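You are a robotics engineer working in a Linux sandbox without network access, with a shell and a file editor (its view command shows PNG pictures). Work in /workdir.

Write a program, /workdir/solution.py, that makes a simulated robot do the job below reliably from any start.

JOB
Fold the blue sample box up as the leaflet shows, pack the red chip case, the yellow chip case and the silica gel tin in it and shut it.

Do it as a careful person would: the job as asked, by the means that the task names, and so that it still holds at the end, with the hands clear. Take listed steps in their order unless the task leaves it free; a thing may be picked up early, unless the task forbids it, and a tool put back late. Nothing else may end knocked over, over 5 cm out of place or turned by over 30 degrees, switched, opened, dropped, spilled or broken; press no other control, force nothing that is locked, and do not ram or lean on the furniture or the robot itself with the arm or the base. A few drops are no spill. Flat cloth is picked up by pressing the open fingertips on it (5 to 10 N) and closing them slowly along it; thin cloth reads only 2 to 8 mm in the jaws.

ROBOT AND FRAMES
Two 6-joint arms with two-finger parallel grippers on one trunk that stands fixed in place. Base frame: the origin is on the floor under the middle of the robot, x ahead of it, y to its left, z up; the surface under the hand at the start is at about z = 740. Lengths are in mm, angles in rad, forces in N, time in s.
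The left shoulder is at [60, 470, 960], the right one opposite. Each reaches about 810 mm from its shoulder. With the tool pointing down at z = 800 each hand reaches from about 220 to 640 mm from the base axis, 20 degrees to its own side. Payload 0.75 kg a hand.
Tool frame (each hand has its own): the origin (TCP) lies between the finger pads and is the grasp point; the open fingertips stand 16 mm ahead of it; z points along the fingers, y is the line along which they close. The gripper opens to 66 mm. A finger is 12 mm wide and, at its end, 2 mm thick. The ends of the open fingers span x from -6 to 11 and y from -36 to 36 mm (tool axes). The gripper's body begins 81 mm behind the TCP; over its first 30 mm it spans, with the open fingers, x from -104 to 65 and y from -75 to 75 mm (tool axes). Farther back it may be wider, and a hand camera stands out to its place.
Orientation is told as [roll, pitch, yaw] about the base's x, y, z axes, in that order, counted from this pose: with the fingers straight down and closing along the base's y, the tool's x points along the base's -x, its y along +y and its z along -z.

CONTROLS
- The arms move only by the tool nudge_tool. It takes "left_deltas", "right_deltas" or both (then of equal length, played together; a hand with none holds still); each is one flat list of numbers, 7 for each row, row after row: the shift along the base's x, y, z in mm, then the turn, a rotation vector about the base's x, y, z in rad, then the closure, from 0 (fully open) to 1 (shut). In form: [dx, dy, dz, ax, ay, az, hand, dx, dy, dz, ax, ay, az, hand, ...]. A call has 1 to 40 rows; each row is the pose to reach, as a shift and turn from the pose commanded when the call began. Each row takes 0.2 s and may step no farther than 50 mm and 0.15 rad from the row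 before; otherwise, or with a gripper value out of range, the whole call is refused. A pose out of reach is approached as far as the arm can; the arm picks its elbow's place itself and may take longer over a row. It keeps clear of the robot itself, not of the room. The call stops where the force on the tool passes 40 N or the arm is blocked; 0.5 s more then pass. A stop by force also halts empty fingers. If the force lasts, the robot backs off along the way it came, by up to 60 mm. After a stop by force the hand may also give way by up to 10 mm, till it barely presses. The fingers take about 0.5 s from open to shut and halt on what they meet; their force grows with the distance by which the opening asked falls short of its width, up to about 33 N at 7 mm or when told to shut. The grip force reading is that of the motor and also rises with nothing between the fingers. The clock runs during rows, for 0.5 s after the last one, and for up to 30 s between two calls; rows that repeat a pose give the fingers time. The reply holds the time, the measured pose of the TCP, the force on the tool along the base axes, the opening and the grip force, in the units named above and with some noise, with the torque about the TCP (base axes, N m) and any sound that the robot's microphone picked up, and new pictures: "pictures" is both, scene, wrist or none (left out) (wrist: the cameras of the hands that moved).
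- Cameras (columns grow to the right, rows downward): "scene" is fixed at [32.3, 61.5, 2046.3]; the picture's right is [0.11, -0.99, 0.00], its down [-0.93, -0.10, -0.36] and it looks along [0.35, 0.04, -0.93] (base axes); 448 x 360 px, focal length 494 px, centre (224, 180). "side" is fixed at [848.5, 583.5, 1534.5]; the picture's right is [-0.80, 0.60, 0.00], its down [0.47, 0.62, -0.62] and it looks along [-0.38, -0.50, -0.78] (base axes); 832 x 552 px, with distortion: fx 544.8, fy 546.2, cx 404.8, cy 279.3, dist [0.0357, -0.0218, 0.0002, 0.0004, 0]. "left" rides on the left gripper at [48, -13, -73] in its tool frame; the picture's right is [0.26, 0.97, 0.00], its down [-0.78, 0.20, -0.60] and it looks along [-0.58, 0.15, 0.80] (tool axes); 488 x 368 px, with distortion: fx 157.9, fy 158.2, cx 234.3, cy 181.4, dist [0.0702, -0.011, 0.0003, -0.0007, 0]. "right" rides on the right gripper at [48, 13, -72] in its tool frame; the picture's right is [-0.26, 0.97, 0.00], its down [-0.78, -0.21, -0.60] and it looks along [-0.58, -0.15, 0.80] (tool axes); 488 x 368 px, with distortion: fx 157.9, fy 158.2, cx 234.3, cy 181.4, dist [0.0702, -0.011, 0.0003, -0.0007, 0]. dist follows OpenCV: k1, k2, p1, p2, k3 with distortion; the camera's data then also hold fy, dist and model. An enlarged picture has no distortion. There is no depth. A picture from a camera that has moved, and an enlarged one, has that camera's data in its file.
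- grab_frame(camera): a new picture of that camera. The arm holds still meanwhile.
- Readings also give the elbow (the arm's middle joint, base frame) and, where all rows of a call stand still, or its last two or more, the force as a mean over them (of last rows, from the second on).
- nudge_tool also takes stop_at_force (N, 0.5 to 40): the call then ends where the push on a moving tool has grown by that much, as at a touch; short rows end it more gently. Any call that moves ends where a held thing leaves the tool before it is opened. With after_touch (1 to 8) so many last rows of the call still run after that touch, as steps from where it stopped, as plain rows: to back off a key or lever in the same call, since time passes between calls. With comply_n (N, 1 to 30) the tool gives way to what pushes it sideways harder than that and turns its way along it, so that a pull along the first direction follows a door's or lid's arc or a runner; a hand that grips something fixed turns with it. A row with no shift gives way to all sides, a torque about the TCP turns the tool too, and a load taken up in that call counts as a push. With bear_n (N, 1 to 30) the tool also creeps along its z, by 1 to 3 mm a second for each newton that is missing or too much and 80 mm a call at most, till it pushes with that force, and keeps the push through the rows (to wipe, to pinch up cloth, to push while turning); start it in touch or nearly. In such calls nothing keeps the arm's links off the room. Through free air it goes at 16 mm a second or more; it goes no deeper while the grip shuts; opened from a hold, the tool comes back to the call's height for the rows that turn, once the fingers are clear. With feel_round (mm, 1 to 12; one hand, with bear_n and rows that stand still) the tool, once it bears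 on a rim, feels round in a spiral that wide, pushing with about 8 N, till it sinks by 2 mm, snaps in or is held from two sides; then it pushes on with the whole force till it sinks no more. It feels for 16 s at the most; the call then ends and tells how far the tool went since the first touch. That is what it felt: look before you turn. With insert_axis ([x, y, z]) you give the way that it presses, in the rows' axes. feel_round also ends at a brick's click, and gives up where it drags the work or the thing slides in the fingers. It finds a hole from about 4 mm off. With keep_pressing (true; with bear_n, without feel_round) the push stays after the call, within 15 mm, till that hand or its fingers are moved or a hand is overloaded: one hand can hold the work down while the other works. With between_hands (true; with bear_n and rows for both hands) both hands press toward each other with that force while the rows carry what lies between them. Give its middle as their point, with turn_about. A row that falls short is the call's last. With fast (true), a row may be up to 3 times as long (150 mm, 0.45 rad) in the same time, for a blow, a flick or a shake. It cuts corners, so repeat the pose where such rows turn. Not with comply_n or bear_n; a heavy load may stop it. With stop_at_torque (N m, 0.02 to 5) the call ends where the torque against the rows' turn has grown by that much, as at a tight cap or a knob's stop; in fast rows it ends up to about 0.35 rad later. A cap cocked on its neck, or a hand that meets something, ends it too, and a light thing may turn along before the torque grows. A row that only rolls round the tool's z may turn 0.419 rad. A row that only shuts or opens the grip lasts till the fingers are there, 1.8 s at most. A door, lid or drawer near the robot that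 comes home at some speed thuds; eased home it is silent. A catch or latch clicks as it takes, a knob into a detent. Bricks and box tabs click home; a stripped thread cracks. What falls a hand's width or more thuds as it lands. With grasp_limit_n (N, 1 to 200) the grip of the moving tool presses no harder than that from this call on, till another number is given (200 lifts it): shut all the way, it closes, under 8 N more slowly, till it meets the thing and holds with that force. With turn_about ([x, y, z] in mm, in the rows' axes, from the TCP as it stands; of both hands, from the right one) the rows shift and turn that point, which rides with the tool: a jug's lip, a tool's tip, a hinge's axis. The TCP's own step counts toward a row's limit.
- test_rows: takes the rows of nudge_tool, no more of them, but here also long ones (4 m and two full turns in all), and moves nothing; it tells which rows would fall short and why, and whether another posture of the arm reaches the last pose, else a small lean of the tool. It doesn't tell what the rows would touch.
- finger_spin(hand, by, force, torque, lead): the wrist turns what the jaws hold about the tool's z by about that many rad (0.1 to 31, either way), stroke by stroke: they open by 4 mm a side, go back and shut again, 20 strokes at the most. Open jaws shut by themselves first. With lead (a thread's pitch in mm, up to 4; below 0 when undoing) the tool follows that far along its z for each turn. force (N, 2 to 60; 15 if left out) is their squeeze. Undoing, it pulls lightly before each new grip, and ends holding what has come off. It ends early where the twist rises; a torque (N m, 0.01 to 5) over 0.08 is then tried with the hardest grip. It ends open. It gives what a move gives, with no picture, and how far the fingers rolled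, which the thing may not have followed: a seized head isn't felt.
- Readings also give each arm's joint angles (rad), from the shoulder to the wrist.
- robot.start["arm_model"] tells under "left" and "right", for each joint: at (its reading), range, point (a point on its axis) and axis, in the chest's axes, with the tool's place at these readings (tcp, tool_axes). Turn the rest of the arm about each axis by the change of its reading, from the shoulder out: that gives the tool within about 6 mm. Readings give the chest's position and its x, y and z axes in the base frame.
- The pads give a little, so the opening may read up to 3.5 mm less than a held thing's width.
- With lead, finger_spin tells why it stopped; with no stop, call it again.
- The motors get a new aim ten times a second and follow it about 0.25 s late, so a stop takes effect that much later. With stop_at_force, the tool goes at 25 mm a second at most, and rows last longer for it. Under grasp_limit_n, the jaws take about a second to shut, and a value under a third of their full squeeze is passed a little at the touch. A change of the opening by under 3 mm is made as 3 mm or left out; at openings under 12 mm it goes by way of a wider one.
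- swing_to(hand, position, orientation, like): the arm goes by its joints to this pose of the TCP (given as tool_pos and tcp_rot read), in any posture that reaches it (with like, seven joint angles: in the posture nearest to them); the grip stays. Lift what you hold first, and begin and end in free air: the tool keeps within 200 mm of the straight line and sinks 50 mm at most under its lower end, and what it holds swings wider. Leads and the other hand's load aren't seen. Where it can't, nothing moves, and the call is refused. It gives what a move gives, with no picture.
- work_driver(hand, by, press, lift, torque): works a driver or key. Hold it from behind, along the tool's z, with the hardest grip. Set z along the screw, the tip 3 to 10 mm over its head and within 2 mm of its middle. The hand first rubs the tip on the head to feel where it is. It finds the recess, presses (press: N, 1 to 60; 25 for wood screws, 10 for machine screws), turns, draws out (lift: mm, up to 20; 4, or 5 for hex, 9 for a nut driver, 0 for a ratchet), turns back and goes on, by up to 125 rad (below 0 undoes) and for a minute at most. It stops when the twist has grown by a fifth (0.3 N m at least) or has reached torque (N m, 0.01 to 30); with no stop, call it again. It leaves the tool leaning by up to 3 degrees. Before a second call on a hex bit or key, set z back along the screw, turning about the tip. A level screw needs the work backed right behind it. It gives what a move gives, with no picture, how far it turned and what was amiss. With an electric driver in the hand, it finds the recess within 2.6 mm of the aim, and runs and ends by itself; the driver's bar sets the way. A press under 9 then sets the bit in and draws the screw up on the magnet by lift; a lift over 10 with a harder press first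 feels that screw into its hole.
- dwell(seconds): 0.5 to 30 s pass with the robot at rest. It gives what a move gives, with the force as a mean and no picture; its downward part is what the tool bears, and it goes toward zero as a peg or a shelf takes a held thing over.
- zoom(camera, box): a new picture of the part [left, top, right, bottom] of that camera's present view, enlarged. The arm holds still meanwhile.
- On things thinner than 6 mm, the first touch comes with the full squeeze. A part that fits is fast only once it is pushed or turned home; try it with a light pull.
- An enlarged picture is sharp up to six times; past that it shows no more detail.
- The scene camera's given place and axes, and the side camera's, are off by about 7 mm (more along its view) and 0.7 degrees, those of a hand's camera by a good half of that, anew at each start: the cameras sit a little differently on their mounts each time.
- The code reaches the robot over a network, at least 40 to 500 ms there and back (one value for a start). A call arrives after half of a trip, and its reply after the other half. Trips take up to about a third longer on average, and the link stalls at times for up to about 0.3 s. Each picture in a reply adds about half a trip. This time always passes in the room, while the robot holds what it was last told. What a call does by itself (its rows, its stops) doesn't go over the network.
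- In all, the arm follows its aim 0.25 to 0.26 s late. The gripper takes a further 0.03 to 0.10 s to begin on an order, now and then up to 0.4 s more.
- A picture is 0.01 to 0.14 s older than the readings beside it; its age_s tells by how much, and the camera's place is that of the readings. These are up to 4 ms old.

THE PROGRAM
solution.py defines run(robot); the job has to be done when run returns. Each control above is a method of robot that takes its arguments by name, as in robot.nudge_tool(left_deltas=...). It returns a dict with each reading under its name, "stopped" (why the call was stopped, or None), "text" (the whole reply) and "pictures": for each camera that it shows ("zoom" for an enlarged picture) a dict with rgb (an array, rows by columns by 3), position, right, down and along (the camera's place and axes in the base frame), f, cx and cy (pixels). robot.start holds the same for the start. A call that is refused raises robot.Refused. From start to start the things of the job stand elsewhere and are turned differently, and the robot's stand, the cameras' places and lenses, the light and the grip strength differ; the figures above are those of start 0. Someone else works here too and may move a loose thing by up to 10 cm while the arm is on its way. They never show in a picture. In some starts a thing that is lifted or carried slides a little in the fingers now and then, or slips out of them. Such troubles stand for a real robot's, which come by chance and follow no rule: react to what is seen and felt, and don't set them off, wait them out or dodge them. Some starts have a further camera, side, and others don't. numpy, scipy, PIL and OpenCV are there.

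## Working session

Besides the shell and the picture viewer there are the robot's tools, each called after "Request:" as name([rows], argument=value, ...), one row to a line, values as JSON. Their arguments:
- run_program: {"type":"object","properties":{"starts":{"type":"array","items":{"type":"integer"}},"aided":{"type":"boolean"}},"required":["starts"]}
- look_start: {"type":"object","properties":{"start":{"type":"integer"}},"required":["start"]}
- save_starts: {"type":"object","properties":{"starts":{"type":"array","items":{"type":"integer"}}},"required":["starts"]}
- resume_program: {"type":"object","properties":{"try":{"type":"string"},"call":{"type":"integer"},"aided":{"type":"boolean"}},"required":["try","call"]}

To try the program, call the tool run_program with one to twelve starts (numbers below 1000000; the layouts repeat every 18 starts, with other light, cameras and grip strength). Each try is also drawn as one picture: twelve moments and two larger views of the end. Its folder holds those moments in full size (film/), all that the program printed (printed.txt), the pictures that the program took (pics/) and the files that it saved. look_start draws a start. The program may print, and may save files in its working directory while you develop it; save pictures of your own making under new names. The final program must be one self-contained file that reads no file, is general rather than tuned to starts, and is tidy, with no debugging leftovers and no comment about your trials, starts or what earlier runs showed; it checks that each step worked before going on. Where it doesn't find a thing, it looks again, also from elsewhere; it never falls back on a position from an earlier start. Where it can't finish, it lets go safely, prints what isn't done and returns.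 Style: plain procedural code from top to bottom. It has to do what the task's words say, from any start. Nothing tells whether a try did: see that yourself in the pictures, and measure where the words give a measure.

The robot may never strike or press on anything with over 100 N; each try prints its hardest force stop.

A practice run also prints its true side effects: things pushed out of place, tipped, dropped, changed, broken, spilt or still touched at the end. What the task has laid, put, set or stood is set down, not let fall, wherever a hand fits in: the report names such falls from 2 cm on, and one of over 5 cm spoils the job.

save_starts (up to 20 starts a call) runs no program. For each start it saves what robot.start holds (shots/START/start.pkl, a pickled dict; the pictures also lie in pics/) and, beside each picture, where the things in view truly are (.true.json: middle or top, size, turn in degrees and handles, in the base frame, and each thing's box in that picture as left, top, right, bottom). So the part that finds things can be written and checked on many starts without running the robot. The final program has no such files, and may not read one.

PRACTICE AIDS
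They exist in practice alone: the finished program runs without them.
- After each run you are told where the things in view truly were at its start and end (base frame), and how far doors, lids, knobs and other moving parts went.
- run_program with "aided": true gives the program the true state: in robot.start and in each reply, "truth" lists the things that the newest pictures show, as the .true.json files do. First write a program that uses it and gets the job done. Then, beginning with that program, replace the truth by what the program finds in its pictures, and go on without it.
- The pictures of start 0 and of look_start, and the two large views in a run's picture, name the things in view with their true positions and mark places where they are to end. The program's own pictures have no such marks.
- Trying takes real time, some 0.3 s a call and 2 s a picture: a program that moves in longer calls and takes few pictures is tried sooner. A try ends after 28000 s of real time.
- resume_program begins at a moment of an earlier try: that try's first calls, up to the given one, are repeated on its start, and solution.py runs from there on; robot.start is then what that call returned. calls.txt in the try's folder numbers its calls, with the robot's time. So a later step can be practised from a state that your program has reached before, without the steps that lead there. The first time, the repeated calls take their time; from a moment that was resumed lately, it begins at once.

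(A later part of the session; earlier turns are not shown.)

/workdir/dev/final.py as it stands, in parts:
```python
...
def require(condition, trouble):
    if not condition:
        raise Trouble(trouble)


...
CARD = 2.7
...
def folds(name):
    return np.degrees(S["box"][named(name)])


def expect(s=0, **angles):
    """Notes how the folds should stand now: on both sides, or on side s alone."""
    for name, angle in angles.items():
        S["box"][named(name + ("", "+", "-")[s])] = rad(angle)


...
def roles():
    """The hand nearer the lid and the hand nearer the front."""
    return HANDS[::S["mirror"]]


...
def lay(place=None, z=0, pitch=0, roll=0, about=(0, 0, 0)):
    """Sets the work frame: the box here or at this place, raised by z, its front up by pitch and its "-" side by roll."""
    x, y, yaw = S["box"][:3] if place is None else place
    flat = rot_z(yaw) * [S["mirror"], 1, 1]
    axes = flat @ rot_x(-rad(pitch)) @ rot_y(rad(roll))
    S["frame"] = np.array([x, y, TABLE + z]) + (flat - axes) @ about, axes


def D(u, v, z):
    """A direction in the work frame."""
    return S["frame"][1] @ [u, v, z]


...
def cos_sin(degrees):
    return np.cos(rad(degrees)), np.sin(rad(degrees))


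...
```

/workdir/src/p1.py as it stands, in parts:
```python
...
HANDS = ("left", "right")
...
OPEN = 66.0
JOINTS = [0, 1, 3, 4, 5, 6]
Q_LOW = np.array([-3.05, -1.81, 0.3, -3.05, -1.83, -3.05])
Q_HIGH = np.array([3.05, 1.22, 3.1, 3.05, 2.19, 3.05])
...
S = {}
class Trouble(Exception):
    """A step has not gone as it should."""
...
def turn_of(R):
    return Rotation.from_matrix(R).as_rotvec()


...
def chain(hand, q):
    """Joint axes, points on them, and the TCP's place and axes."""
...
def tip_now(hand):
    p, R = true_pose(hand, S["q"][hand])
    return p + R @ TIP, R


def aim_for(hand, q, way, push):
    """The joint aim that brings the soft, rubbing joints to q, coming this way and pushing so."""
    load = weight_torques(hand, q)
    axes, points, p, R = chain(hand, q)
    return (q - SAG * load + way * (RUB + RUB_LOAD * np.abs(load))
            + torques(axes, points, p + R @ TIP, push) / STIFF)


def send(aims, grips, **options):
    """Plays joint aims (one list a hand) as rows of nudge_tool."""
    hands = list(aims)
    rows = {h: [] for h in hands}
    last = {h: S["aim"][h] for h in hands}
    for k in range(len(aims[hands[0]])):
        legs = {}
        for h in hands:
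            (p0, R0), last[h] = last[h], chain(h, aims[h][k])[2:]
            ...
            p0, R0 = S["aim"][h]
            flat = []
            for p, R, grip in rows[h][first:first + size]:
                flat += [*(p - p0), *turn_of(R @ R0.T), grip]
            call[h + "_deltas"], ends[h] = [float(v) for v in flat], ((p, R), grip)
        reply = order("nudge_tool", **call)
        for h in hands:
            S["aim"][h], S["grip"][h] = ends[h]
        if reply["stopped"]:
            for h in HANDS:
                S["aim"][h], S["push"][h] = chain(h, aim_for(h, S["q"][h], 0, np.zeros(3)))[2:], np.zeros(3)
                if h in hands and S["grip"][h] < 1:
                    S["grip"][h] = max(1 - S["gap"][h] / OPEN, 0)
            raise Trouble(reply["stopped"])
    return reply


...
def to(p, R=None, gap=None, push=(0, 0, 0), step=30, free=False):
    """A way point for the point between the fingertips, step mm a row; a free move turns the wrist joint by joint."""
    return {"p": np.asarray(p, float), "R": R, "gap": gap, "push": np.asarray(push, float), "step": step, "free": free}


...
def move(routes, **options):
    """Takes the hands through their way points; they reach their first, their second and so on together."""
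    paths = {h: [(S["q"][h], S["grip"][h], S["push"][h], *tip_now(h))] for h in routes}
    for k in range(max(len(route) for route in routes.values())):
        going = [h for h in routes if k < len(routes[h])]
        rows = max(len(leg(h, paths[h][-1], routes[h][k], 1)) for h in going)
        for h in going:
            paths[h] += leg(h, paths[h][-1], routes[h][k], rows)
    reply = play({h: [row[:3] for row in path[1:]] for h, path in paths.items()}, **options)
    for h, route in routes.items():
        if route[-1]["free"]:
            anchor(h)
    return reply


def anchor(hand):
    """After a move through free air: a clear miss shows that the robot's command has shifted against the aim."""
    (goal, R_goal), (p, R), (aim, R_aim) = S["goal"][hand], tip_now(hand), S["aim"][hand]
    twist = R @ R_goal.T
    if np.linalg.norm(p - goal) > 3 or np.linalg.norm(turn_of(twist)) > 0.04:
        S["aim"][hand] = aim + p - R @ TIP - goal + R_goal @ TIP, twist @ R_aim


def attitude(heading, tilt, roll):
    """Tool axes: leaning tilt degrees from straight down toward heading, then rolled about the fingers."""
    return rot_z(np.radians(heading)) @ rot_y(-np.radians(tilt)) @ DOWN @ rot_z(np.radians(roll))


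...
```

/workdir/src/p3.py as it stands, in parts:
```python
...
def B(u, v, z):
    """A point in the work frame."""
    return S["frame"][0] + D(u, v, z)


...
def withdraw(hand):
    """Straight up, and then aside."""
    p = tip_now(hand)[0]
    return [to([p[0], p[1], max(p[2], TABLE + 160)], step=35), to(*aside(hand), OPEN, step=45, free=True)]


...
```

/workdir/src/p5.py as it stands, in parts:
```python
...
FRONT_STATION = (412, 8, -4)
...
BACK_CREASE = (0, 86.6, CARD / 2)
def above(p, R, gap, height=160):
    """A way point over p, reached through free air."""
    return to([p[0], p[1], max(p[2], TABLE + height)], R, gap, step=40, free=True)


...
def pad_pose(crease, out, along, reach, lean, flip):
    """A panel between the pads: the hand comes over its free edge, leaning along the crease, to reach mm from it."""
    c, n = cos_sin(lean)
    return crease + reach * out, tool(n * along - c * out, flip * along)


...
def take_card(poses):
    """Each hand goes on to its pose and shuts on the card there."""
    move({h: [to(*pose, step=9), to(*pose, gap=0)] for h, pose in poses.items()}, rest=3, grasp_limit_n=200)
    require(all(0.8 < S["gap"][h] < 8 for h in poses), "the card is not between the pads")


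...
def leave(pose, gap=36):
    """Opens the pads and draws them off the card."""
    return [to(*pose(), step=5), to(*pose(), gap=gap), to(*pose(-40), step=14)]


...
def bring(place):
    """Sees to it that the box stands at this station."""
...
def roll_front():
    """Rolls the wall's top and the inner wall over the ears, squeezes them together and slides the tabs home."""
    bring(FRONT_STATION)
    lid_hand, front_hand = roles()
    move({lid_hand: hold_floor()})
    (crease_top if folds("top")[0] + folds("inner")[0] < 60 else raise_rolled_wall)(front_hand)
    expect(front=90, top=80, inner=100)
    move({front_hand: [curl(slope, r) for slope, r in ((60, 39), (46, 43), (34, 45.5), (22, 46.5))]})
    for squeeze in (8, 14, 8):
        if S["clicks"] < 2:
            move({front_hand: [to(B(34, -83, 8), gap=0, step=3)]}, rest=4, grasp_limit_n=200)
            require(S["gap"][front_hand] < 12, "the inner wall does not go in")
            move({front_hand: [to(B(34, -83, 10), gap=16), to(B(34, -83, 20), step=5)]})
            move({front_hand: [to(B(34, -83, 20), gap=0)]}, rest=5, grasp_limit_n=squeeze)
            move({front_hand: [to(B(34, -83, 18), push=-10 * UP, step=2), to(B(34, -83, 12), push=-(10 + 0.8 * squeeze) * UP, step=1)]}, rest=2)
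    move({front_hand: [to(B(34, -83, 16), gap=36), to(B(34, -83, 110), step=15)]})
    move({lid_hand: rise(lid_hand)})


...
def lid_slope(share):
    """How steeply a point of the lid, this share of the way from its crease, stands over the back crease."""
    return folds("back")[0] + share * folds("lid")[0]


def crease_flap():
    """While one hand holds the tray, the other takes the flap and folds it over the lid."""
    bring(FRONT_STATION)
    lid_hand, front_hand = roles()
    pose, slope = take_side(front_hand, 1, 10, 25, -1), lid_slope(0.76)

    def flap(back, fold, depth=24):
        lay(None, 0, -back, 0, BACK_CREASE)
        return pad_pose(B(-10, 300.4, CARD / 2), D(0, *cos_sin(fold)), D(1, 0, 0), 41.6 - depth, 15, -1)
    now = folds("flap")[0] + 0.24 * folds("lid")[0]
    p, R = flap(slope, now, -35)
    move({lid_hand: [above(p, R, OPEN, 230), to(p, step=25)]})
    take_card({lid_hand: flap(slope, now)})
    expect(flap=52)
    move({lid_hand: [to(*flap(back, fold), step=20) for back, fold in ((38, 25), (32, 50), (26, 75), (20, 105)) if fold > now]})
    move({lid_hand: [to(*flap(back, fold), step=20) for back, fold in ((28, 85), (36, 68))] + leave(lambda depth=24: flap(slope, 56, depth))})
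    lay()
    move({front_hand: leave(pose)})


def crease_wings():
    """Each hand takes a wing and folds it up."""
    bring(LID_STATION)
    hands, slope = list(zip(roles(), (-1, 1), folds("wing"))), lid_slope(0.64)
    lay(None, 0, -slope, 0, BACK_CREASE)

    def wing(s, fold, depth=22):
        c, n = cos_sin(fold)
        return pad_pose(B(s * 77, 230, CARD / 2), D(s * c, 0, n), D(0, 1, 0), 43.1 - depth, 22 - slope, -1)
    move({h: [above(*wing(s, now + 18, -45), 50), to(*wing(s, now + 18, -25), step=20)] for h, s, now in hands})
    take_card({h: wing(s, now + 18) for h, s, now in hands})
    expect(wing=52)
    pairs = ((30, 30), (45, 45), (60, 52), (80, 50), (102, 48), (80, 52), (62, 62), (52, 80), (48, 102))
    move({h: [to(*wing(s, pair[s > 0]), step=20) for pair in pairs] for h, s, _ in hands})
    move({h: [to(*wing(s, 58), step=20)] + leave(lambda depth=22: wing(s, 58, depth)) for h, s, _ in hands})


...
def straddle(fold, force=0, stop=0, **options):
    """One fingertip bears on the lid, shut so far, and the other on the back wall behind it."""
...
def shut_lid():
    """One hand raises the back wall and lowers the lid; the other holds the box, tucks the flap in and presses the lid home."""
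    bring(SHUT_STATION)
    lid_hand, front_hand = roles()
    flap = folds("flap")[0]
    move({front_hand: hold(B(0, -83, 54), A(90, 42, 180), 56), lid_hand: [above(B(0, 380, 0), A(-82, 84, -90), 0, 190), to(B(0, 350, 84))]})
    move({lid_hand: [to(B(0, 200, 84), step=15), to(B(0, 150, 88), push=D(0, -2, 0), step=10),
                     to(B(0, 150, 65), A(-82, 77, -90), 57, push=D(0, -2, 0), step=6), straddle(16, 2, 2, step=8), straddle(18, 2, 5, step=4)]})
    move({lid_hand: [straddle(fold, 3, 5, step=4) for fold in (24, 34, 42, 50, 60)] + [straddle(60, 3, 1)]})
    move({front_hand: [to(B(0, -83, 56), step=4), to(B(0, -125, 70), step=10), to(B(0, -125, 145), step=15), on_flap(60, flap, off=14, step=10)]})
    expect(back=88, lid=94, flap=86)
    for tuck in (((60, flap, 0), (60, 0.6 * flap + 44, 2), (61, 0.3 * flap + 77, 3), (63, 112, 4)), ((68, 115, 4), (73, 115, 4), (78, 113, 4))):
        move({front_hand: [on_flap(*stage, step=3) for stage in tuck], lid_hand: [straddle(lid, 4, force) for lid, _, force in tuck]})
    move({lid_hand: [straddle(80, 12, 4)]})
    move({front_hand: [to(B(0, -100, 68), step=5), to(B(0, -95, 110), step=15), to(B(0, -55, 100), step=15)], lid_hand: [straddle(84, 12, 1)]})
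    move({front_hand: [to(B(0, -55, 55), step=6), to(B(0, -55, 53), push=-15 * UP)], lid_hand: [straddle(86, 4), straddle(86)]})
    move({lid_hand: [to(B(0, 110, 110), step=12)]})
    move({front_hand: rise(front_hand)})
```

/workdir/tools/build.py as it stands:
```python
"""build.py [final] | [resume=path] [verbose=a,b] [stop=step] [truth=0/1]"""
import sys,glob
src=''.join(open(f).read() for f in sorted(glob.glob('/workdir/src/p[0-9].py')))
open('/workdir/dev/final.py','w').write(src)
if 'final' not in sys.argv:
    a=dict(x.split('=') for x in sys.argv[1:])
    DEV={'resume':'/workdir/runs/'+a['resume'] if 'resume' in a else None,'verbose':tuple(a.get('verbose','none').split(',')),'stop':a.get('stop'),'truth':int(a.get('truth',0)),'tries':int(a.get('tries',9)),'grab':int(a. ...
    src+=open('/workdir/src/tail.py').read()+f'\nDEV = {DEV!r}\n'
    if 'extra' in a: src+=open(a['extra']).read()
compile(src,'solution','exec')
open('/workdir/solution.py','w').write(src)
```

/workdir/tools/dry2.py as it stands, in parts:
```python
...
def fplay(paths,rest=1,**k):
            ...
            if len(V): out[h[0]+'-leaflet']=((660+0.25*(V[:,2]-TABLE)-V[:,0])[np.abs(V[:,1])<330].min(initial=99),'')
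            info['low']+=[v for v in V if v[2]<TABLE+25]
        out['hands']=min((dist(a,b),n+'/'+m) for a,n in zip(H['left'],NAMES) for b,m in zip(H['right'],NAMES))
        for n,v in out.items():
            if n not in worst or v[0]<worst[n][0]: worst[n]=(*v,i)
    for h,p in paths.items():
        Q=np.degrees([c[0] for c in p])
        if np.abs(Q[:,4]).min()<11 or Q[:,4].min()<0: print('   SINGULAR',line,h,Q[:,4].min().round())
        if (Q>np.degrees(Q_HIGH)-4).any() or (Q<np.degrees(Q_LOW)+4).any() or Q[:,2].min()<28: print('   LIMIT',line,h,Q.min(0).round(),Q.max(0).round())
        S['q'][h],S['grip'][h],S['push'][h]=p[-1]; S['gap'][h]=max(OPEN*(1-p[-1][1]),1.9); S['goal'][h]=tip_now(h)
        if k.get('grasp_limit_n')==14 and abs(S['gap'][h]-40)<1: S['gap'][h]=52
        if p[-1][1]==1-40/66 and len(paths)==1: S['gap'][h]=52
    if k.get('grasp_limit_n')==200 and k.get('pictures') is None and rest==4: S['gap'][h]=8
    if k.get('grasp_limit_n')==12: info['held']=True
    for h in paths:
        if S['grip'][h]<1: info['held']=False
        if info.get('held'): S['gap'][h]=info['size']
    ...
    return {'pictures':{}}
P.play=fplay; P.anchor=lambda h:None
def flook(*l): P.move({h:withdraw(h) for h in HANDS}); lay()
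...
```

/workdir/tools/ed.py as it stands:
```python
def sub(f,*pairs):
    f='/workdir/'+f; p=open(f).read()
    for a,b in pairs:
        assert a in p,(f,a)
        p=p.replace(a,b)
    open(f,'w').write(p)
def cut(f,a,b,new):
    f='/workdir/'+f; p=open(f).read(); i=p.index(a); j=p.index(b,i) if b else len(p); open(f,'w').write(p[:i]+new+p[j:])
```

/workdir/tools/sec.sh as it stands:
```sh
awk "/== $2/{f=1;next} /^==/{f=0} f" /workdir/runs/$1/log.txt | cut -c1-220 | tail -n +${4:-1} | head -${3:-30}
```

```bash
cd /workdir && PYTHONPATH=tools python3 - <<'E'
from ed import *
sub('src/p1.py',("[-3.05, -1.81, 0.3,","[-3.05, -1.81, 0.5,"),
('''        if reply["stopped"]:
            for h in HANDS:
                S["aim"][h], S["push"][h] = chain(h, aim_for(h, S["q"][h], 0, np.zeros(3)))[2:], np.zeros(3)
                if h in hands and S["grip"][h] < 1:
                    S["grip"][h] = max(1 - S["gap"][h] / OPEN, 0)
            raise Trouble(reply["stopped"])
''','''        cut_short = reply["stopped"] or next((key for key in reply if "out of reach" in key), None)
        if cut_short:
            for h in HANDS if reply["stopped"] else hands:
                anchor(h)
                if h in hands and S["grip"][h] < 1:
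                    S["grip"][h] = max(1 - S["gap"][h] / OPEN, 0)
            raise Trouble(cut_short)
'''),
('''def send(aims''','''def anchor(hand):
    """Takes the robot's command to be the one that keeps the hand where it is."""
    S["aim"][hand], S["push"][hand] = chain(hand, aim_for(hand, S["q"][hand], 0, np.zeros(3)))[2:], np.zeros(3)


def send(aims'''),
('''        if route[-1]["free"]:
            anchor(h)
''','''        if route[-1]["free"] and has_missed(h):
            anchor(h)
'''))
cut('src/p1.py','''def anchor(hand):
    """After a move''','def attitude(','''def has_missed(hand):
    (goal, R_goal), (p, R) = S["goal"][hand], tip_now(hand)
    return np.linalg.norm(p - goal) > 3 or np.linalg.norm(turn_of(R @ R_goal.T)) > 0.04


''')
sub('src/p3.py',("TABLE + 160)], step=35), to(","TABLE + 160)], step=35, free=True), to("))
sub('src/p5.py',('''            move({front_hand: [to(B(34, -83, 8), gap=0, step=3)]}, rest=4, grasp_limit_n=200)
''','''            move({front_hand: [to(B(34, -83, 8), gap=0, step=3)]}, rest=18, grasp_limit_n=200)
'''),
('''    expect(flap=52)
    move({lid_hand: [to(*flap(back, fold), step=20) for back, fold in ((38, 25), (32, 50), (26, 75), (20, 105)) if fold > now]})
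    move({lid_hand: [to(*flap(back, fold), step=20) for back, fold in ((28, 85), (36, 68))] + leave(lambda depth=24: flap(slope, 56, depth))})
''','''    expect(flap=72)
    stages = ((38, 25), (32, 50), (26, 75), (20, 105), (12, 122), (4, 137))
    move({lid_hand: [to(*flap(back, fold), step=20) for back, fold in stages if fold > now]})
    move({lid_hand: [to(*flap(back, fold), step=20) for back, fold in ((16, 112), (28, 92), (38, 80))] + leave(lambda depth=24: flap(slope, 74, depth))})
'''))
sub('tools/dry2.py',("P.anchor=lambda h:None","P.has_missed=lambda h:False"),("Q[:,2].min()<28","Q[:,2].min()<38"))
E
cat tools/ed.py; python3 tools/build.py final; python3 tools/dry2.py 0,3 2>&1 | cut -c1-200
```

```text
def sub(f,*pairs):
    f='/workdir/'+f; p=open(f).read()
    for a,b in pairs:
        assert a in p,(f,a)
        p=p.replace(a,b)
    open(f,'w').write(p)
def cut(f,a,b,new):
    f='/workdir/'+f; p=open(f).read(); i=p.index(a); j=p.index(b,i) if b else len(p); open(f,'w').write(p[:i]+new+p[j:])
start 0 [434.0, 20.0, 741.0] -3.0
lay the yellow chip case aside 0 right [ 430. -233.] h61 t-10 e35 -> [ 421. -300.] h25 t-10 e24
crease the sides 99
stand the sides up 408
fold the front ears 695
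fold the back ears 1050
crease the front wall 1332
roll the front wall over 1548
crease the back wall 1797
   LIMIT [] left [ 23. -20.  38. -14.  69. -49.] [ 62.  54. 126.   6. 111. -33.]
fold the flap 1943
   LIMIT [1301, 996] right [ 27. -11.  30.   7.  68. -49.] [ 42.  61. 120.  20.  74. -46.]
   LIMIT [1301, 997, 987] right [ 42.  61.  36.  20.  60. -52.] [ 42.  65.  40.  21.  67. -49.]
   LIMIT [] right [ 23. -20.  30.   6.  69. -49.] [ 43.  56. 126.  18.  76. -45.]
crease the wings 2100
stand the wings up 2291
pack the red chip case 2566 right [ 618. -198.] h23 t-20 e21 -> [280.  42.] h90 t-20 e20
   CLOSE [1508, 1454, 1445] {'r-leaflet': (5, '', 6)}
   CLOSE [1508, 1454, 1446] {'r-leaflet': (5, '', 2)}
   CLOSE [1508, 1460] {'r-leaflet': (5, '', 0)}
pack the yellow chip case 2701 right [ 430. -233.] h61 t-10 e35 -> [280.  41.] h90 t-10 e22
pack the silica gel tin 2818 left [635. 447.] h-0 t-20 e38 -> [345.  -0.] h-15 t-20 e23
shut the lid 2955
start 3 [362.0, 31.0, 741.0] -146.0
lay the yellow chip case aside 3314 right [ 473. -381.] h-27 t-10 e35 -> [ 471. -400.] h10 t-10 e28
crease the sides 3424
stand the sides up 3718
fold the front ears 4005
fold the back ears 4360
crease the front wall 4642
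roll the front wall over 4858
crease the back wall 5107
   LIMIT [] right [ 23. -20.  38. -14.  69. -49.] [ 62.  54. 126.   6. 111. -33.]
fold the flap 5253
   LIMIT [1301, 996] left [ 27. -11.  30.   7.  68. -49.] [ 42.  61. 120.  20.  74. -46.]
   LIMIT [1301, 997, 987] left [ 42.  61.  36.  20.  60. -52.] [ 42.  65.  40.  21.  67. -49.]
   LIMIT [] left [ 23. -20.  30.   6.  69. -49.] [ 43.  56. 126.  18.  76. -45.]
crease the wings 5410
stand the wings up 5600
pack the red chip case 5875 right [ 648. -313.] h35 t-20 e27 -> [280.  42.] h90 t-20 e20
   CLOSE [1508, 1454, 1445] {'r-leaflet': (-23, '', 6)}
   CLOSE [1508, 1454, 1446] {'r-leaflet': (-23, '', 2)}
   CLOSE [1508, 1460] {'r-leaflet': (-23, '', 0)}
pack the yellow chip case 6008 right [ 473. -381.] h-27 t-10 e35 -> [280.  41.] h90 t-10 e22
pack the silica gel tin 6146 left [460. 306.] h-19 t-10 e31 -> [344.  -0.] h-0 t-10 e28
shut the lid 6267
```

```bash
cd /workdir && PYTHONPATH=tools python3 - <<'E'
from ed import *
cut('src/p5.py','def crease_flap():','def crease_wings():','''def crease_flap():
    """Takes the flap between the pads and folds it far over the lid, which goes down on the table."""
    bring(FRONT_STATION)
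    lid_hand, slope = roles()[0], lid_slope(0.76)

    def flap(back, fold, depth=24):
        lay(None, 0, -back, 0, BACK_CREASE)
        return pad_pose(B(-10, 300.4, CARD / 2), D(0, *cos_sin(fold)), D(1, 0, 0), 41.6 - depth, 15, -1)
    now = folds("flap")[0] + 0.24 * folds("lid")[0]
    p, R = flap(slope, now, -35)
    move({lid_hand: [above(p, R, OPEN, 230), to(p, step=25)]})
    take_card({lid_hand: flap(slope, now)})
    expect(flap=72)
    stages = ((slope, 25), (27, 50), (24, 75), (18, 105), (11, 122), (4, 137))
    move({lid_hand: [to(*flap(back, fold), step=20) for back, fold in stages if fold > now]})
    move({lid_hand: [to(*flap(back, fold), step=20) for back, fold in ((14, 112), (22, 92), (slope, 76))] + leave(lambda depth=24: flap(slope, 74, depth))})


''')
sub('src/p5.py',('''    flap = folds("flap")[0]
''','''    flap, spring = folds("flap")[0], 3 if folds("lid")[0] < 30 else 1
'''),
("straddle(fold, 3, 5, step=4) for fold in (24, 34, 42, 50, 60)] + [straddle(60, 3, 1)]","straddle(fold, spring, 5, step=4) for fold in (24, 34, 42, 50, 60)] + [straddle(60, spring, 1)]"),
("[straddle(lid, 4, force) for lid, _, force in tuck]})\n","""[straddle(lid, spring + 1, force) for lid, _, force in tuck]})
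    require((tip_now(front_hand)[0] - S["goal"][front_hand][0])[2] < 5, "the flap has caught on the front wall")
"""))
E
python3 tools/build.py final; python3 tools/dry2.py 0,3 flap,shut 2>&1 | cut -c1-200; python3 tools/build.py verbose=all tries=3
```

```text
start 0 [434.0, 20.0, 741.0] -3.0
fold the flap 1844
shut the lid 2410
start 3 [362.0, 31.0, 741.0] -146.0
fold the flap 4598
shut the lid 5163
```

Request:
run_program(starts=[8,2,5], aided=true)

```text
start 8: the program ran to its end; ended at 977 s after 371 calls; force stops 0; side effects: none; picture: runs/060_start8/film.png
truly, at the start (base frame, mm): blue sample box middle [388.0, 50.0, 741.0], turned -169.0 degrees; red chip case middle [358.0, -366.0, 749.0], turned -45.0 degrees; blue sample box inside top [388.0, 48.0, 743.0], turned -169.0 degrees; yellow chip case middle [642.0, -388.0, 749.0], turned -27.0 degrees; silica gel tin middle [479.0, 288.0, 748.0], turned 52.0 degrees; blue sample box right side middle [283.0, 30.0, 741.0], turned to -0.0 degrees (shut 90.0, open 0.0); blue sample box right front ear middle [262.0, 140.0, 741.0], turned to -0.0 degrees (shut 90.0, open 0.0); blue sample box right lid wing middle [335.0, -187.0, 741.0], turned to 0.0 degrees (shut 90.0, open 0.0); blue sample box front wall middle [367.0, 160.0, 741.0], turned to -0.0 degrees (shut 90.0, open 0.0); blue sample box wall top middle [362.0, 189.0, 741.0], turned to -0.0 degrees (shut 90.0, open 0.0); blue sample box right back ear middle [304.0, -80.0, 741.0], turned to 0.0 degrees (shut 90.0, open 0.0); blue sample box inner wall middle [356.0, 217.0, 741.0], turned to -0.0 degrees (shut 90.0, open 0.0); blue sample box lid middle [429.0, -165.0, 741.0], turned to 0.0 degrees (shut 90.0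, open 0.0); blue sample box back wall middle [409.0, -60.0, 741.0], turned to -0.0 degrees (shut 90.0, open 0.0); blue sample box lid flap middle [448.0, -266.0, 741.0], turned to 0.0 degrees (shut 90.0, open 0.0); blue sample box left side middle [493.0, 70.0, 741.0], turned to -0.0 degrees (shut 90.0, open 0.0)
truly, at the end (base frame, mm): blue sample box middle [402.0, 30.0, 741.0], turned -165.0 degrees; red chip case middle [360.0, 32.0, 752.0], turned -77.0 degrees; blue sample box inside top [403.0, 28.0, 743.0], turned -165.0 degrees; yellow chip case middle [439.0, 51.0, 752.0], turned 15.0 degrees; silica gel tin middle [417.0, -20.0, 751.0], turned 5.0 degrees; blue sample box wall top middle [381.0, 111.0, 793.0], turned to 80.5 degrees (shut 90.0, open 0.0); blue sample box front wall middle [380.0, 114.0, 767.0], turned to 89.5 degrees (shut 90.0, open 0.0); blue sample box right front ear middle [331.0, 97.0, 767.0], turned to 89.6 degrees (shut 90.0, open 0.0); blue sample box inner wall middle [382.0, 107.0, 768.0], turned to 98.6 degrees (shut 90.0, open 0.0); blue sample box lid flap middle [383.0, 103.0, 765.0], turned to 85.3 degrees (shut 90.0, open 0.0); blue sample box left front ear middle [432.0, 124.0, 767.0], turned to 89.6 degrees (shut 90.0, open 0.0); blue sample box right back ear middle [372.0, -64.0, 767.0], turned to 89.5 degrees (shut 90.0, open 0.0); blue sample box back wall middle [425.0, -55.0, 767.0], turned to 87.7 degrees (shut 90.0, open 0.0); blue sample box lid middle [404.0, 23.0, 789.0], turned to 94.5 degrees (shut 90.0, open 0.0); blue sample box right side middle [323.0, 9.0, 767.0], turned to 89.7 degrees (shut 90.0, open 0.0); blue sample box right lid wing middle [330.0, 6.0, 769.0], turned to 94.0 degrees (shut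 90.0, open 0.0)
truly, parts that move: blue sample box right side turns from 90 (shut) to 0 (open) degrees: -0 at the start, -8.4 to 154.9 on the way, 89.7 at the end; blue sample box right front ear turns from 90 (shut) to 0 (open) degrees: -0 at the start, -58.6 to 156.9 on the way, 89.6 at the end; blue sample box right lid wing turns from 90 (shut) to 0 (open) degrees: 0 at the start, 0 to 172 on the way, 94 at the end; blue sample box front wall turns from 90 (shut) to 0 (open) degrees: -0 at the start, -0 to 90.5 on the way, 89.5 at the end; blue sample box wall top turns from 90 (shut) to 0 (open) degrees: -0 at the start, -0 to 98.6 on the way, 80.5 at the end; blue sample box right back ear turns from 90 (shut) to 0 (open) degrees: 0 at the start, -58.6 to 155.4 on the way, 89.5 at the end; blue sample box inner wall turns from 90 (shut) to 0 (open) degrees: -0 at the start, -0 to 107.3 on the way, 98.6 at the end; blue sample box lid turns from 90 (shut) to 0 (open) degrees: 0 at the start, -1.3 to 94.7 on the way, 94.5 at the end
DONE

start 2: the program ran to its end; ended at 895 s after 356 calls; force stops 0; side effects: none; picture: runs/060_start2/film.png
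truly, at the start (base frame, mm): blue sample box middle [447.0, 44.0, 741.0], turned 2.0 degrees; red chip case middle [586.0, -387.0, 749.0], turned 122.0 degrees; blue sample box inside top [447.0, 45.0, 743.0], turned 2.0 degrees; yellow chip case middle [647.0, -203.0, 749.0], turned 125.0 degrees; silica gel tin middle [593.0, 419.0, 748.0], turned -93.0 degrees; blue sample box left back ear middle [337.0, 152.0, 741.0], turned to 0.0 degrees (shut 90.0, open 0.0); blue sample box left side middle [340.0, 40.0, 741.0], turned to -0.0 degrees (shut 90.0, open 0.0); blue sample box back wall middle [443.0, 156.0, 741.0], turned to -0.0 degrees (shut 90.0, open 0.0); blue sample box left lid wing middle [343.0, 263.0, 741.0], turned to 0.0 degrees (shut 90.0, open 0.0); blue sample box lid middle [440.0, 263.0, 741.0], turned to 0.0 degrees (shut 90.0, open 0.0); blue sample box left front ear middle [343.0, -72.0, 741.0], turned to -0.0 degrees (shut 90.0, open 0.0); blue sample box inner wall middle [452.0, -126.0, 741.0], turned to -0.0 degrees (shut 90.0, open 0.0); blue sample box wall top middle [451.0, -97.0, 741.0], turned to -0.0 degrees (shut 90.0, open 0.0); blue sample box right back ear middle [550.0, 159.0, 741.0], turned to 0.0 degrees (shut 90.0, open 0.0); blue sample box front wall middle [450.0, -69.0, 741.0], turned to -0.0 degrees (shut 90.0, open 0.0); blue sample box right side middle [554.0, 47.0, 741.0], turned to -0.0 degrees (shut 90.0, open 0.0)
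truly, at the end (base frame, mm): blue sample box middle [403.0, -26.0, 741.0], turned -15.0 degrees; red chip case middle [362.0, -29.0, 752.0], turned -105.0 degrees; blue sample box inside top [404.0, -24.0, 743.0], turned -15.0 degrees; yellow chip case middle [430.0, -48.0, 752.0], turned -105.0 degrees; silica gel tin middle [414.0, 21.0, 751.0], turned -34.0 degrees; blue sample box wall top middle [382.0, -107.0, 793.0], turned to 80.2 degrees (shut 90.0, open 0.0); blue sample box front wall middle [381.0, -110.0, 767.0], turned to 89.5 degrees (shut 90.0, open 0.0); blue sample box left front ear middle [331.0, -93.0, 767.0], turned to 89.6 degrees (shut 90.0, open 0.0); blue sample box inner wall middle [383.0, -103.0, 768.0], turned to 98.9 degrees (shut 90.0, open 0.0); blue sample box right front ear middle [432.0, -120.0, 767.0], turned to 89.6 degrees (shut 90.0, open 0.0); blue sample box lid flap middle [384.0, -98.0, 765.0], turned to 85.2 degrees (shut 90.0, open 0.0); blue sample box left back ear middle [374.0, 68.0, 767.0], turned to 89.5 degrees (shut 90.0, open 0.0); blue sample box back wall middle [426.0, 59.0, 767.0], turned to 87.7 degrees (shut 90.0, open 0.0); blue sample box lid middle [405.0, -19.0, 789.0], turned to 94.6 degrees (shut 90.0, open 0.0); blue sample box left side middle [324.0, -5.0, 767.0], turned to 89.9 degrees (shut 90.0, open 0.0); blue sample box left lid wing middle [331.0, -2.0, 769.0], turned to 91.9 degrees (shut 90.0, open 0.0)
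truly, parts that move: blue sample box left back ear turns from 90 (shut) to 0 (open) degrees: 0 at the start, -36.7 to 157.3 on the way, 89.5 at the end; blue sample box left side turns from 90 (shut) to 0 (open) degrees: -0 at the start, -10.1 to 149 on the way, 89.9 at the end; blue sample box back wall turns from 90 (shut) to 0 (open) degrees: -0 at the start, -2.2 to 90.5 on the way, 87.7 at the end; blue sample box left lid wing turns from 90 (shut) to 0 (open) degrees: 0 at the start, 0 to 172 on the way, 91.9 at the end; blue sample box lid turns from 90 (shut) to 0 (open) degrees: 0 at the start, -1.3 to 94.7 on the way, 94.6 at the end; blue sample box left front ear turns from 90 (shut) to 0 (open) degrees: -0 at the start, -36.8 to 158.7 on the way, 89.6 at the end; blue sample box inner wall turns from 90 (shut) to 0 (open) degrees: -0 at the start, -0 to 106.2 on the way, 98.9 at the end; blue sample box wall top turns from 90 (shut) to 0 (open) degrees: -0 at the start, -0 to 97 on the way, 80.2 at the end
DONE

start 5: the program ran to its end; ended at 1161 s after 407 calls; force stops 0; side effects: none; picture: runs/060_start5/film.png
truly, at the start (base frame, mm): blue sample box middle [491.0, 112.0, 741.0], turned 174.0 degrees; red chip case middle [483.0, -288.0, 749.0], turned -108.0 degrees; blue sample box inside top [490.0, 111.0, 743.0], turned 174.0 degrees; yellow chip case middle [411.0, -372.0, 749.0], turned 122.0 degrees; silica gel tin middle [529.0, 391.0, 748.0], turned -156.0 degrees; blue sample box right front ear middle [396.0, 236.0, 741.0], turned to -0.0 degrees (shut 90.0, open 0.0); blue sample box lid flap middle [456.0, -207.0, 741.0], turned to 0.0 degrees (shut 90.0, open 0.0); blue sample box right lid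 wing middle [370.0, -99.0, 741.0], turned to 0.0 degrees (shut 90.0, open 0.0); blue sample box right side middle [384.0, 124.0, 741.0], turned to -0.0 degrees (shut 90.0, open 0.0); blue sample box lid middle [467.0, -106.0, 741.0], turned to 0.0 degrees (shut 90.0, open 0.0); blue sample box front wall middle [503.0, 224.0, 741.0], turned to -0.0 degrees (shut 90.0, open 0.0); blue sample box wall top middle [506.0, 253.0, 741.0], turned to -0.0 degrees (shut 90.0, open 0.0); blue sample box inner wall middle [509.0, 281.0, 741.0], turned to -0.0 degrees (shut 90.0, open 0.0); blue sample box right back ear middle [372.0, 13.0, 741.0], turned to 0.0 degrees (shut 90.0, open 0.0); blue sample box left lid wing middle [563.0, -119.0, 741.0], turned to 0.0 degrees (shut 90.0, open 0.0); blue sample box back wall middle [479.0, 1.0, 741.0], turned to -0.0 degrees (shut 90.0, open 0.0)
truly, at the end (base frame, mm): blue sample box middle [394.0, 30.0, 741.0], turned -165.0 degrees; red chip case middle [434.0, 55.0, 752.0], turned -75.0 degrees; blue sample box inside top [394.0, 29.0, 743.0], turned -165.0 degrees; yellow chip case middle [374.0, 41.0, 752.0], turned 103.0 degrees; silica gel tin middle [411.0, -17.0, 751.0], turned 110.0 degrees; blue sample box wall top middle [372.0, 111.0, 793.0], turned to 80.0 degrees (shut 90.0, open 0.0); blue sample box front wall middle [371.0, 114.0, 767.0], turned to 89.5 degrees (shut 90.0, open 0.0); blue sample box right front ear middle [322.0, 98.0, 767.0], turned to 89.6 degrees (shut 90.0, open 0.0); blue sample box inner wall middle [373.0, 107.0, 769.0], turned to 99.0 degrees (shut 90.0, open 0.0); blue sample box left front ear middle [423.0, 124.0, 767.0], turned to 89.6 degrees (shut 90.0, open 0.0); blue sample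 box lid flap middle [374.0, 103.0, 765.0], turned to 85.2 degrees (shut 90.0, open 0.0); blue sample box right back ear middle [364.0, -64.0, 767.0], turned to 89.5 degrees (shut 90.0, open 0.0); blue sample box back wall middle [416.0, -54.0, 767.0], turned to 87.7 degrees (shut 90.0, open 0.0); blue sample box lid middle [395.0, 24.0, 789.0], turned to 94.6 degrees (shut 90.0, open 0.0); blue sample box right side middle [315.0, 10.0, 767.0], turned to 89.7 degrees (shut 90.0, open 0.0); blue sample box right lid wing middle [322.0, 7.0, 769.0], turned to 94.9 degrees (shut 90.0, open 0.0)
truly, parts that move: blue sample box right front ear turns from 90 (shut) to 0 (open) degrees: -0 at the start, -36.8 to 157.2 on the way, 89.6 at the end; blue sample box lid flap turns from 90 (shut) to 0 (open) degrees: 0 at the start, 0 to 136 on the way, 85.2 at the end; blue sample box right lid wing turns from 90 (shut) to 0 (open) degrees: 0 at the start, 0 to 172 on the way, 94.9 at the end; blue sample box right side turns from 90 (shut) to 0 (open) degrees: -0 at the start, -7.6 to 148.9 on the way, 89.7 at the end; blue sample box lid turns from 90 (shut) to 0 (open) degrees: 0 at the start, -1.5 to 94.6 on the way, 94.6 at the end; blue sample box front wall turns from 90 (shut) to 0 (open) degrees: -0 at the start, -0 to 90.5 on the way, 89.5 at the end; blue sample box wall top turns from 90 (shut) to 0 (open) degrees: -0 at the start, -0 to 95.9 on the way, 80 at the end; blue sample box inner wall turns from 90 (shut) to 0 (open) degrees: -0 at the start, -0 to 109.7 on the way, 99 at the end
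Trying to pack the silica gel tin: the silica gel tin is not between the pads. Looking again.
DONE
```

```bash
cd /workdir; tools/sec.sh 060_start2 crease_flap 12 | cut -c1-150; for s in 8 2 5; do tools/sec.sh 060_start$s shut_lid 22 | cut -c1-150 | tail -n +8 | head -6; echo; done; grep -h -c 'out of reach' runs/060_start*/texts.txt; grep -A8 'pack_sil' runs/060_start5/log.txt | cut -c1-150
```

```text
  c222 t564 | l [-11,339,143] e[-1,0,-1] F[0,1,-2] g63.8 | (426,6,-5) 
  c224 t568 | l [-11,289,115] e[-1,0,0] F[0,0,0] g1.9 | (427,6,-5) 
  c226 t573 | l [-11,286,28] e[-1,0,1] F[-1,2,1] g1.9 | (426,16,-5) tilt23 back+26 flap+136
  c228 t578 | l [-10,254,186] e[0,0,0] F[-1,1,0] g35.7 | (425,6,-6) back+29 flap+71
 look10 t582 (425,6,-6) fr+90 top+80 in+99 back+29 flap+71 s- 91 fe- 90 be- 86 s+ 89 fe+ 90 be+ 86 | err -8.2,-1.1,0.4 fe+:-8  cpu2
  c353 t935 | r [0,71,57] e[0,1,1] F[-2,4,1] g54.1 | (406,23,-164) lid+62
  c355 t941 | l [0,-86,126] e[0,0,-1] F[0,0,0] g56.6 | (405,26,-165) 
  c357 t946 | l [0,-68,97] e[0,-2,-2] F[0,-4,0] g56.6 | r [-1,67,55] e[-1,-3,0] F[3,5,1] g54.5 | (406,28,-165) back+87 lid+69 flap+114 fe+ 90
  c359 t950 | l [-3,-71,57] e[-3,2,-1] F[-1,-3,-1] g56.6 | r [-3,58,53] e[-3,-9,3] F[2,2,4] g51.6 | (403,33,-165) back+90 lid+77 flap+129
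  c361 t952 | r [-3,57,52] e[-3,-10,3] F[5,1,11] g50.2 | (403,33,-165) lid+79 flap+136
  c363 t957 | l [-1,-56,99] e[-1,-1,-1] F[0,-1,0] g56.6 | r [-5,59,44] e[-5,-8,-3] F[5,-3,6] g49.7 | (401,33,-165) back+88 lid+94 flap+86

  c338 t855 | l [-2,67,56] e[-2,-3,0] F[-1,3,1] g54.6 | (408,-20,-15) lid+60
  c340 t862 | r [0,-86,127] e[0,0,0] F[1,-1,-1] g56.7 | (408,-21,-15) 
  c342 t866 | r [-1,-65,98] e[-1,1,0] F[-1,-1,-1] g56.7 | l [-4,62,56] e[-4,-7,1] F[0,2,3] g54.4 | (406,-25,-15) lid+60 flap+122 fe+ 90
  c344 t870 | r [-2,-72,57] e[-2,1,-1] F[0,-1,-1] g56.7 | l [-6,54,54] e[-6,-14,4] F[0,2,7] g51.9 | (403,-31,-15) lid+71 flap+124
  c346 t873 | l [-6,54,50] e[-6,-13,1] F[0,2,10] g49.4 | (403,-32,-15) back+87 lid+82 flap+136
  c348 t877 | r [-1,-55,100] e[-1,0,1] F[1,1,0] g56.7 | l [-8,56,41] e[-8,-11,-6] F[4,-4,5] g49.6 | (401,-29,-15) lid+95 flap+87

  c389 t1112 | r [-3,68,57] e[-3,-2,1] F[1,2,0] g54.1 | (401,24,-164) lid+59
  c391 t1120 | l [-1,-85,124] e[-1,0,0] F[1,-1,0] g57.0 | (401,24,-164) 
  c393 t1125 | l [-4,-66,97] e[-4,0,-1] F[-1,-3,1] g57.0 | r [-4,64,57] e[-4,-6,2] F[1,2,2] g53.9 | (399,28,-164) lid+60 flap+115
  c395 t1130 | l [-3,-71,58] e[-3,3,0] F[1,-1,-1] g57.0 | r [-6,58,53] e[-6,-10,3] F[2,1,3] g51.0 | (396,32,-165) lid+74 flap+125
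  c397 t1134 | r [-6,58,50] e[-6,-9,1] F[5,0,8] g49.5 | (396,32,-165) back+88 lid+82 flap+135
  c399 t1139 | l [-2,-56,100] e[-2,-1,0] F[-1,-2,0] g57.0 | r [-9,59,42] e[-9,-8,-6] F[4,-2,7] g49.1 | (394,31,-165) lid+95 flap+85

0
0
0
== pack_sil call 337
  c339 t984 | l [387,215,81] e[-1,0,1] F[0,1,0] g66.0 | (294,9,-91) 
  notice sil True 0.83 [529.8 384.8   0. ] [529.0, 391.0, 748.0] -156.0 0
  c341 t988 | l [383,228,7] e[-1,-1,1] F[0,-2,1] g66.0 | (294,9,-91) 
  c343 t995 | l [384,229,7] e[0,0,0] F[0,2,0] g0.0 | (294,9,-91) 
Trying to pack the silica gel tin: the silica gel tin is not between the pads. Looking again.
  c345 t997 | l [384,229,7] e[0,0,0] F[0,1,0] g0.0 | (294,9,-91) 
  c347 t999 | r [-356,2,223] e[0,0,0] F[0,0,0] g65.6 | (294,9,-91) 
  c349 t1002 | l [385,222,50] e[0,0,-1] F[-1,4,-1] g0.0 | (294,9,-91) 
```

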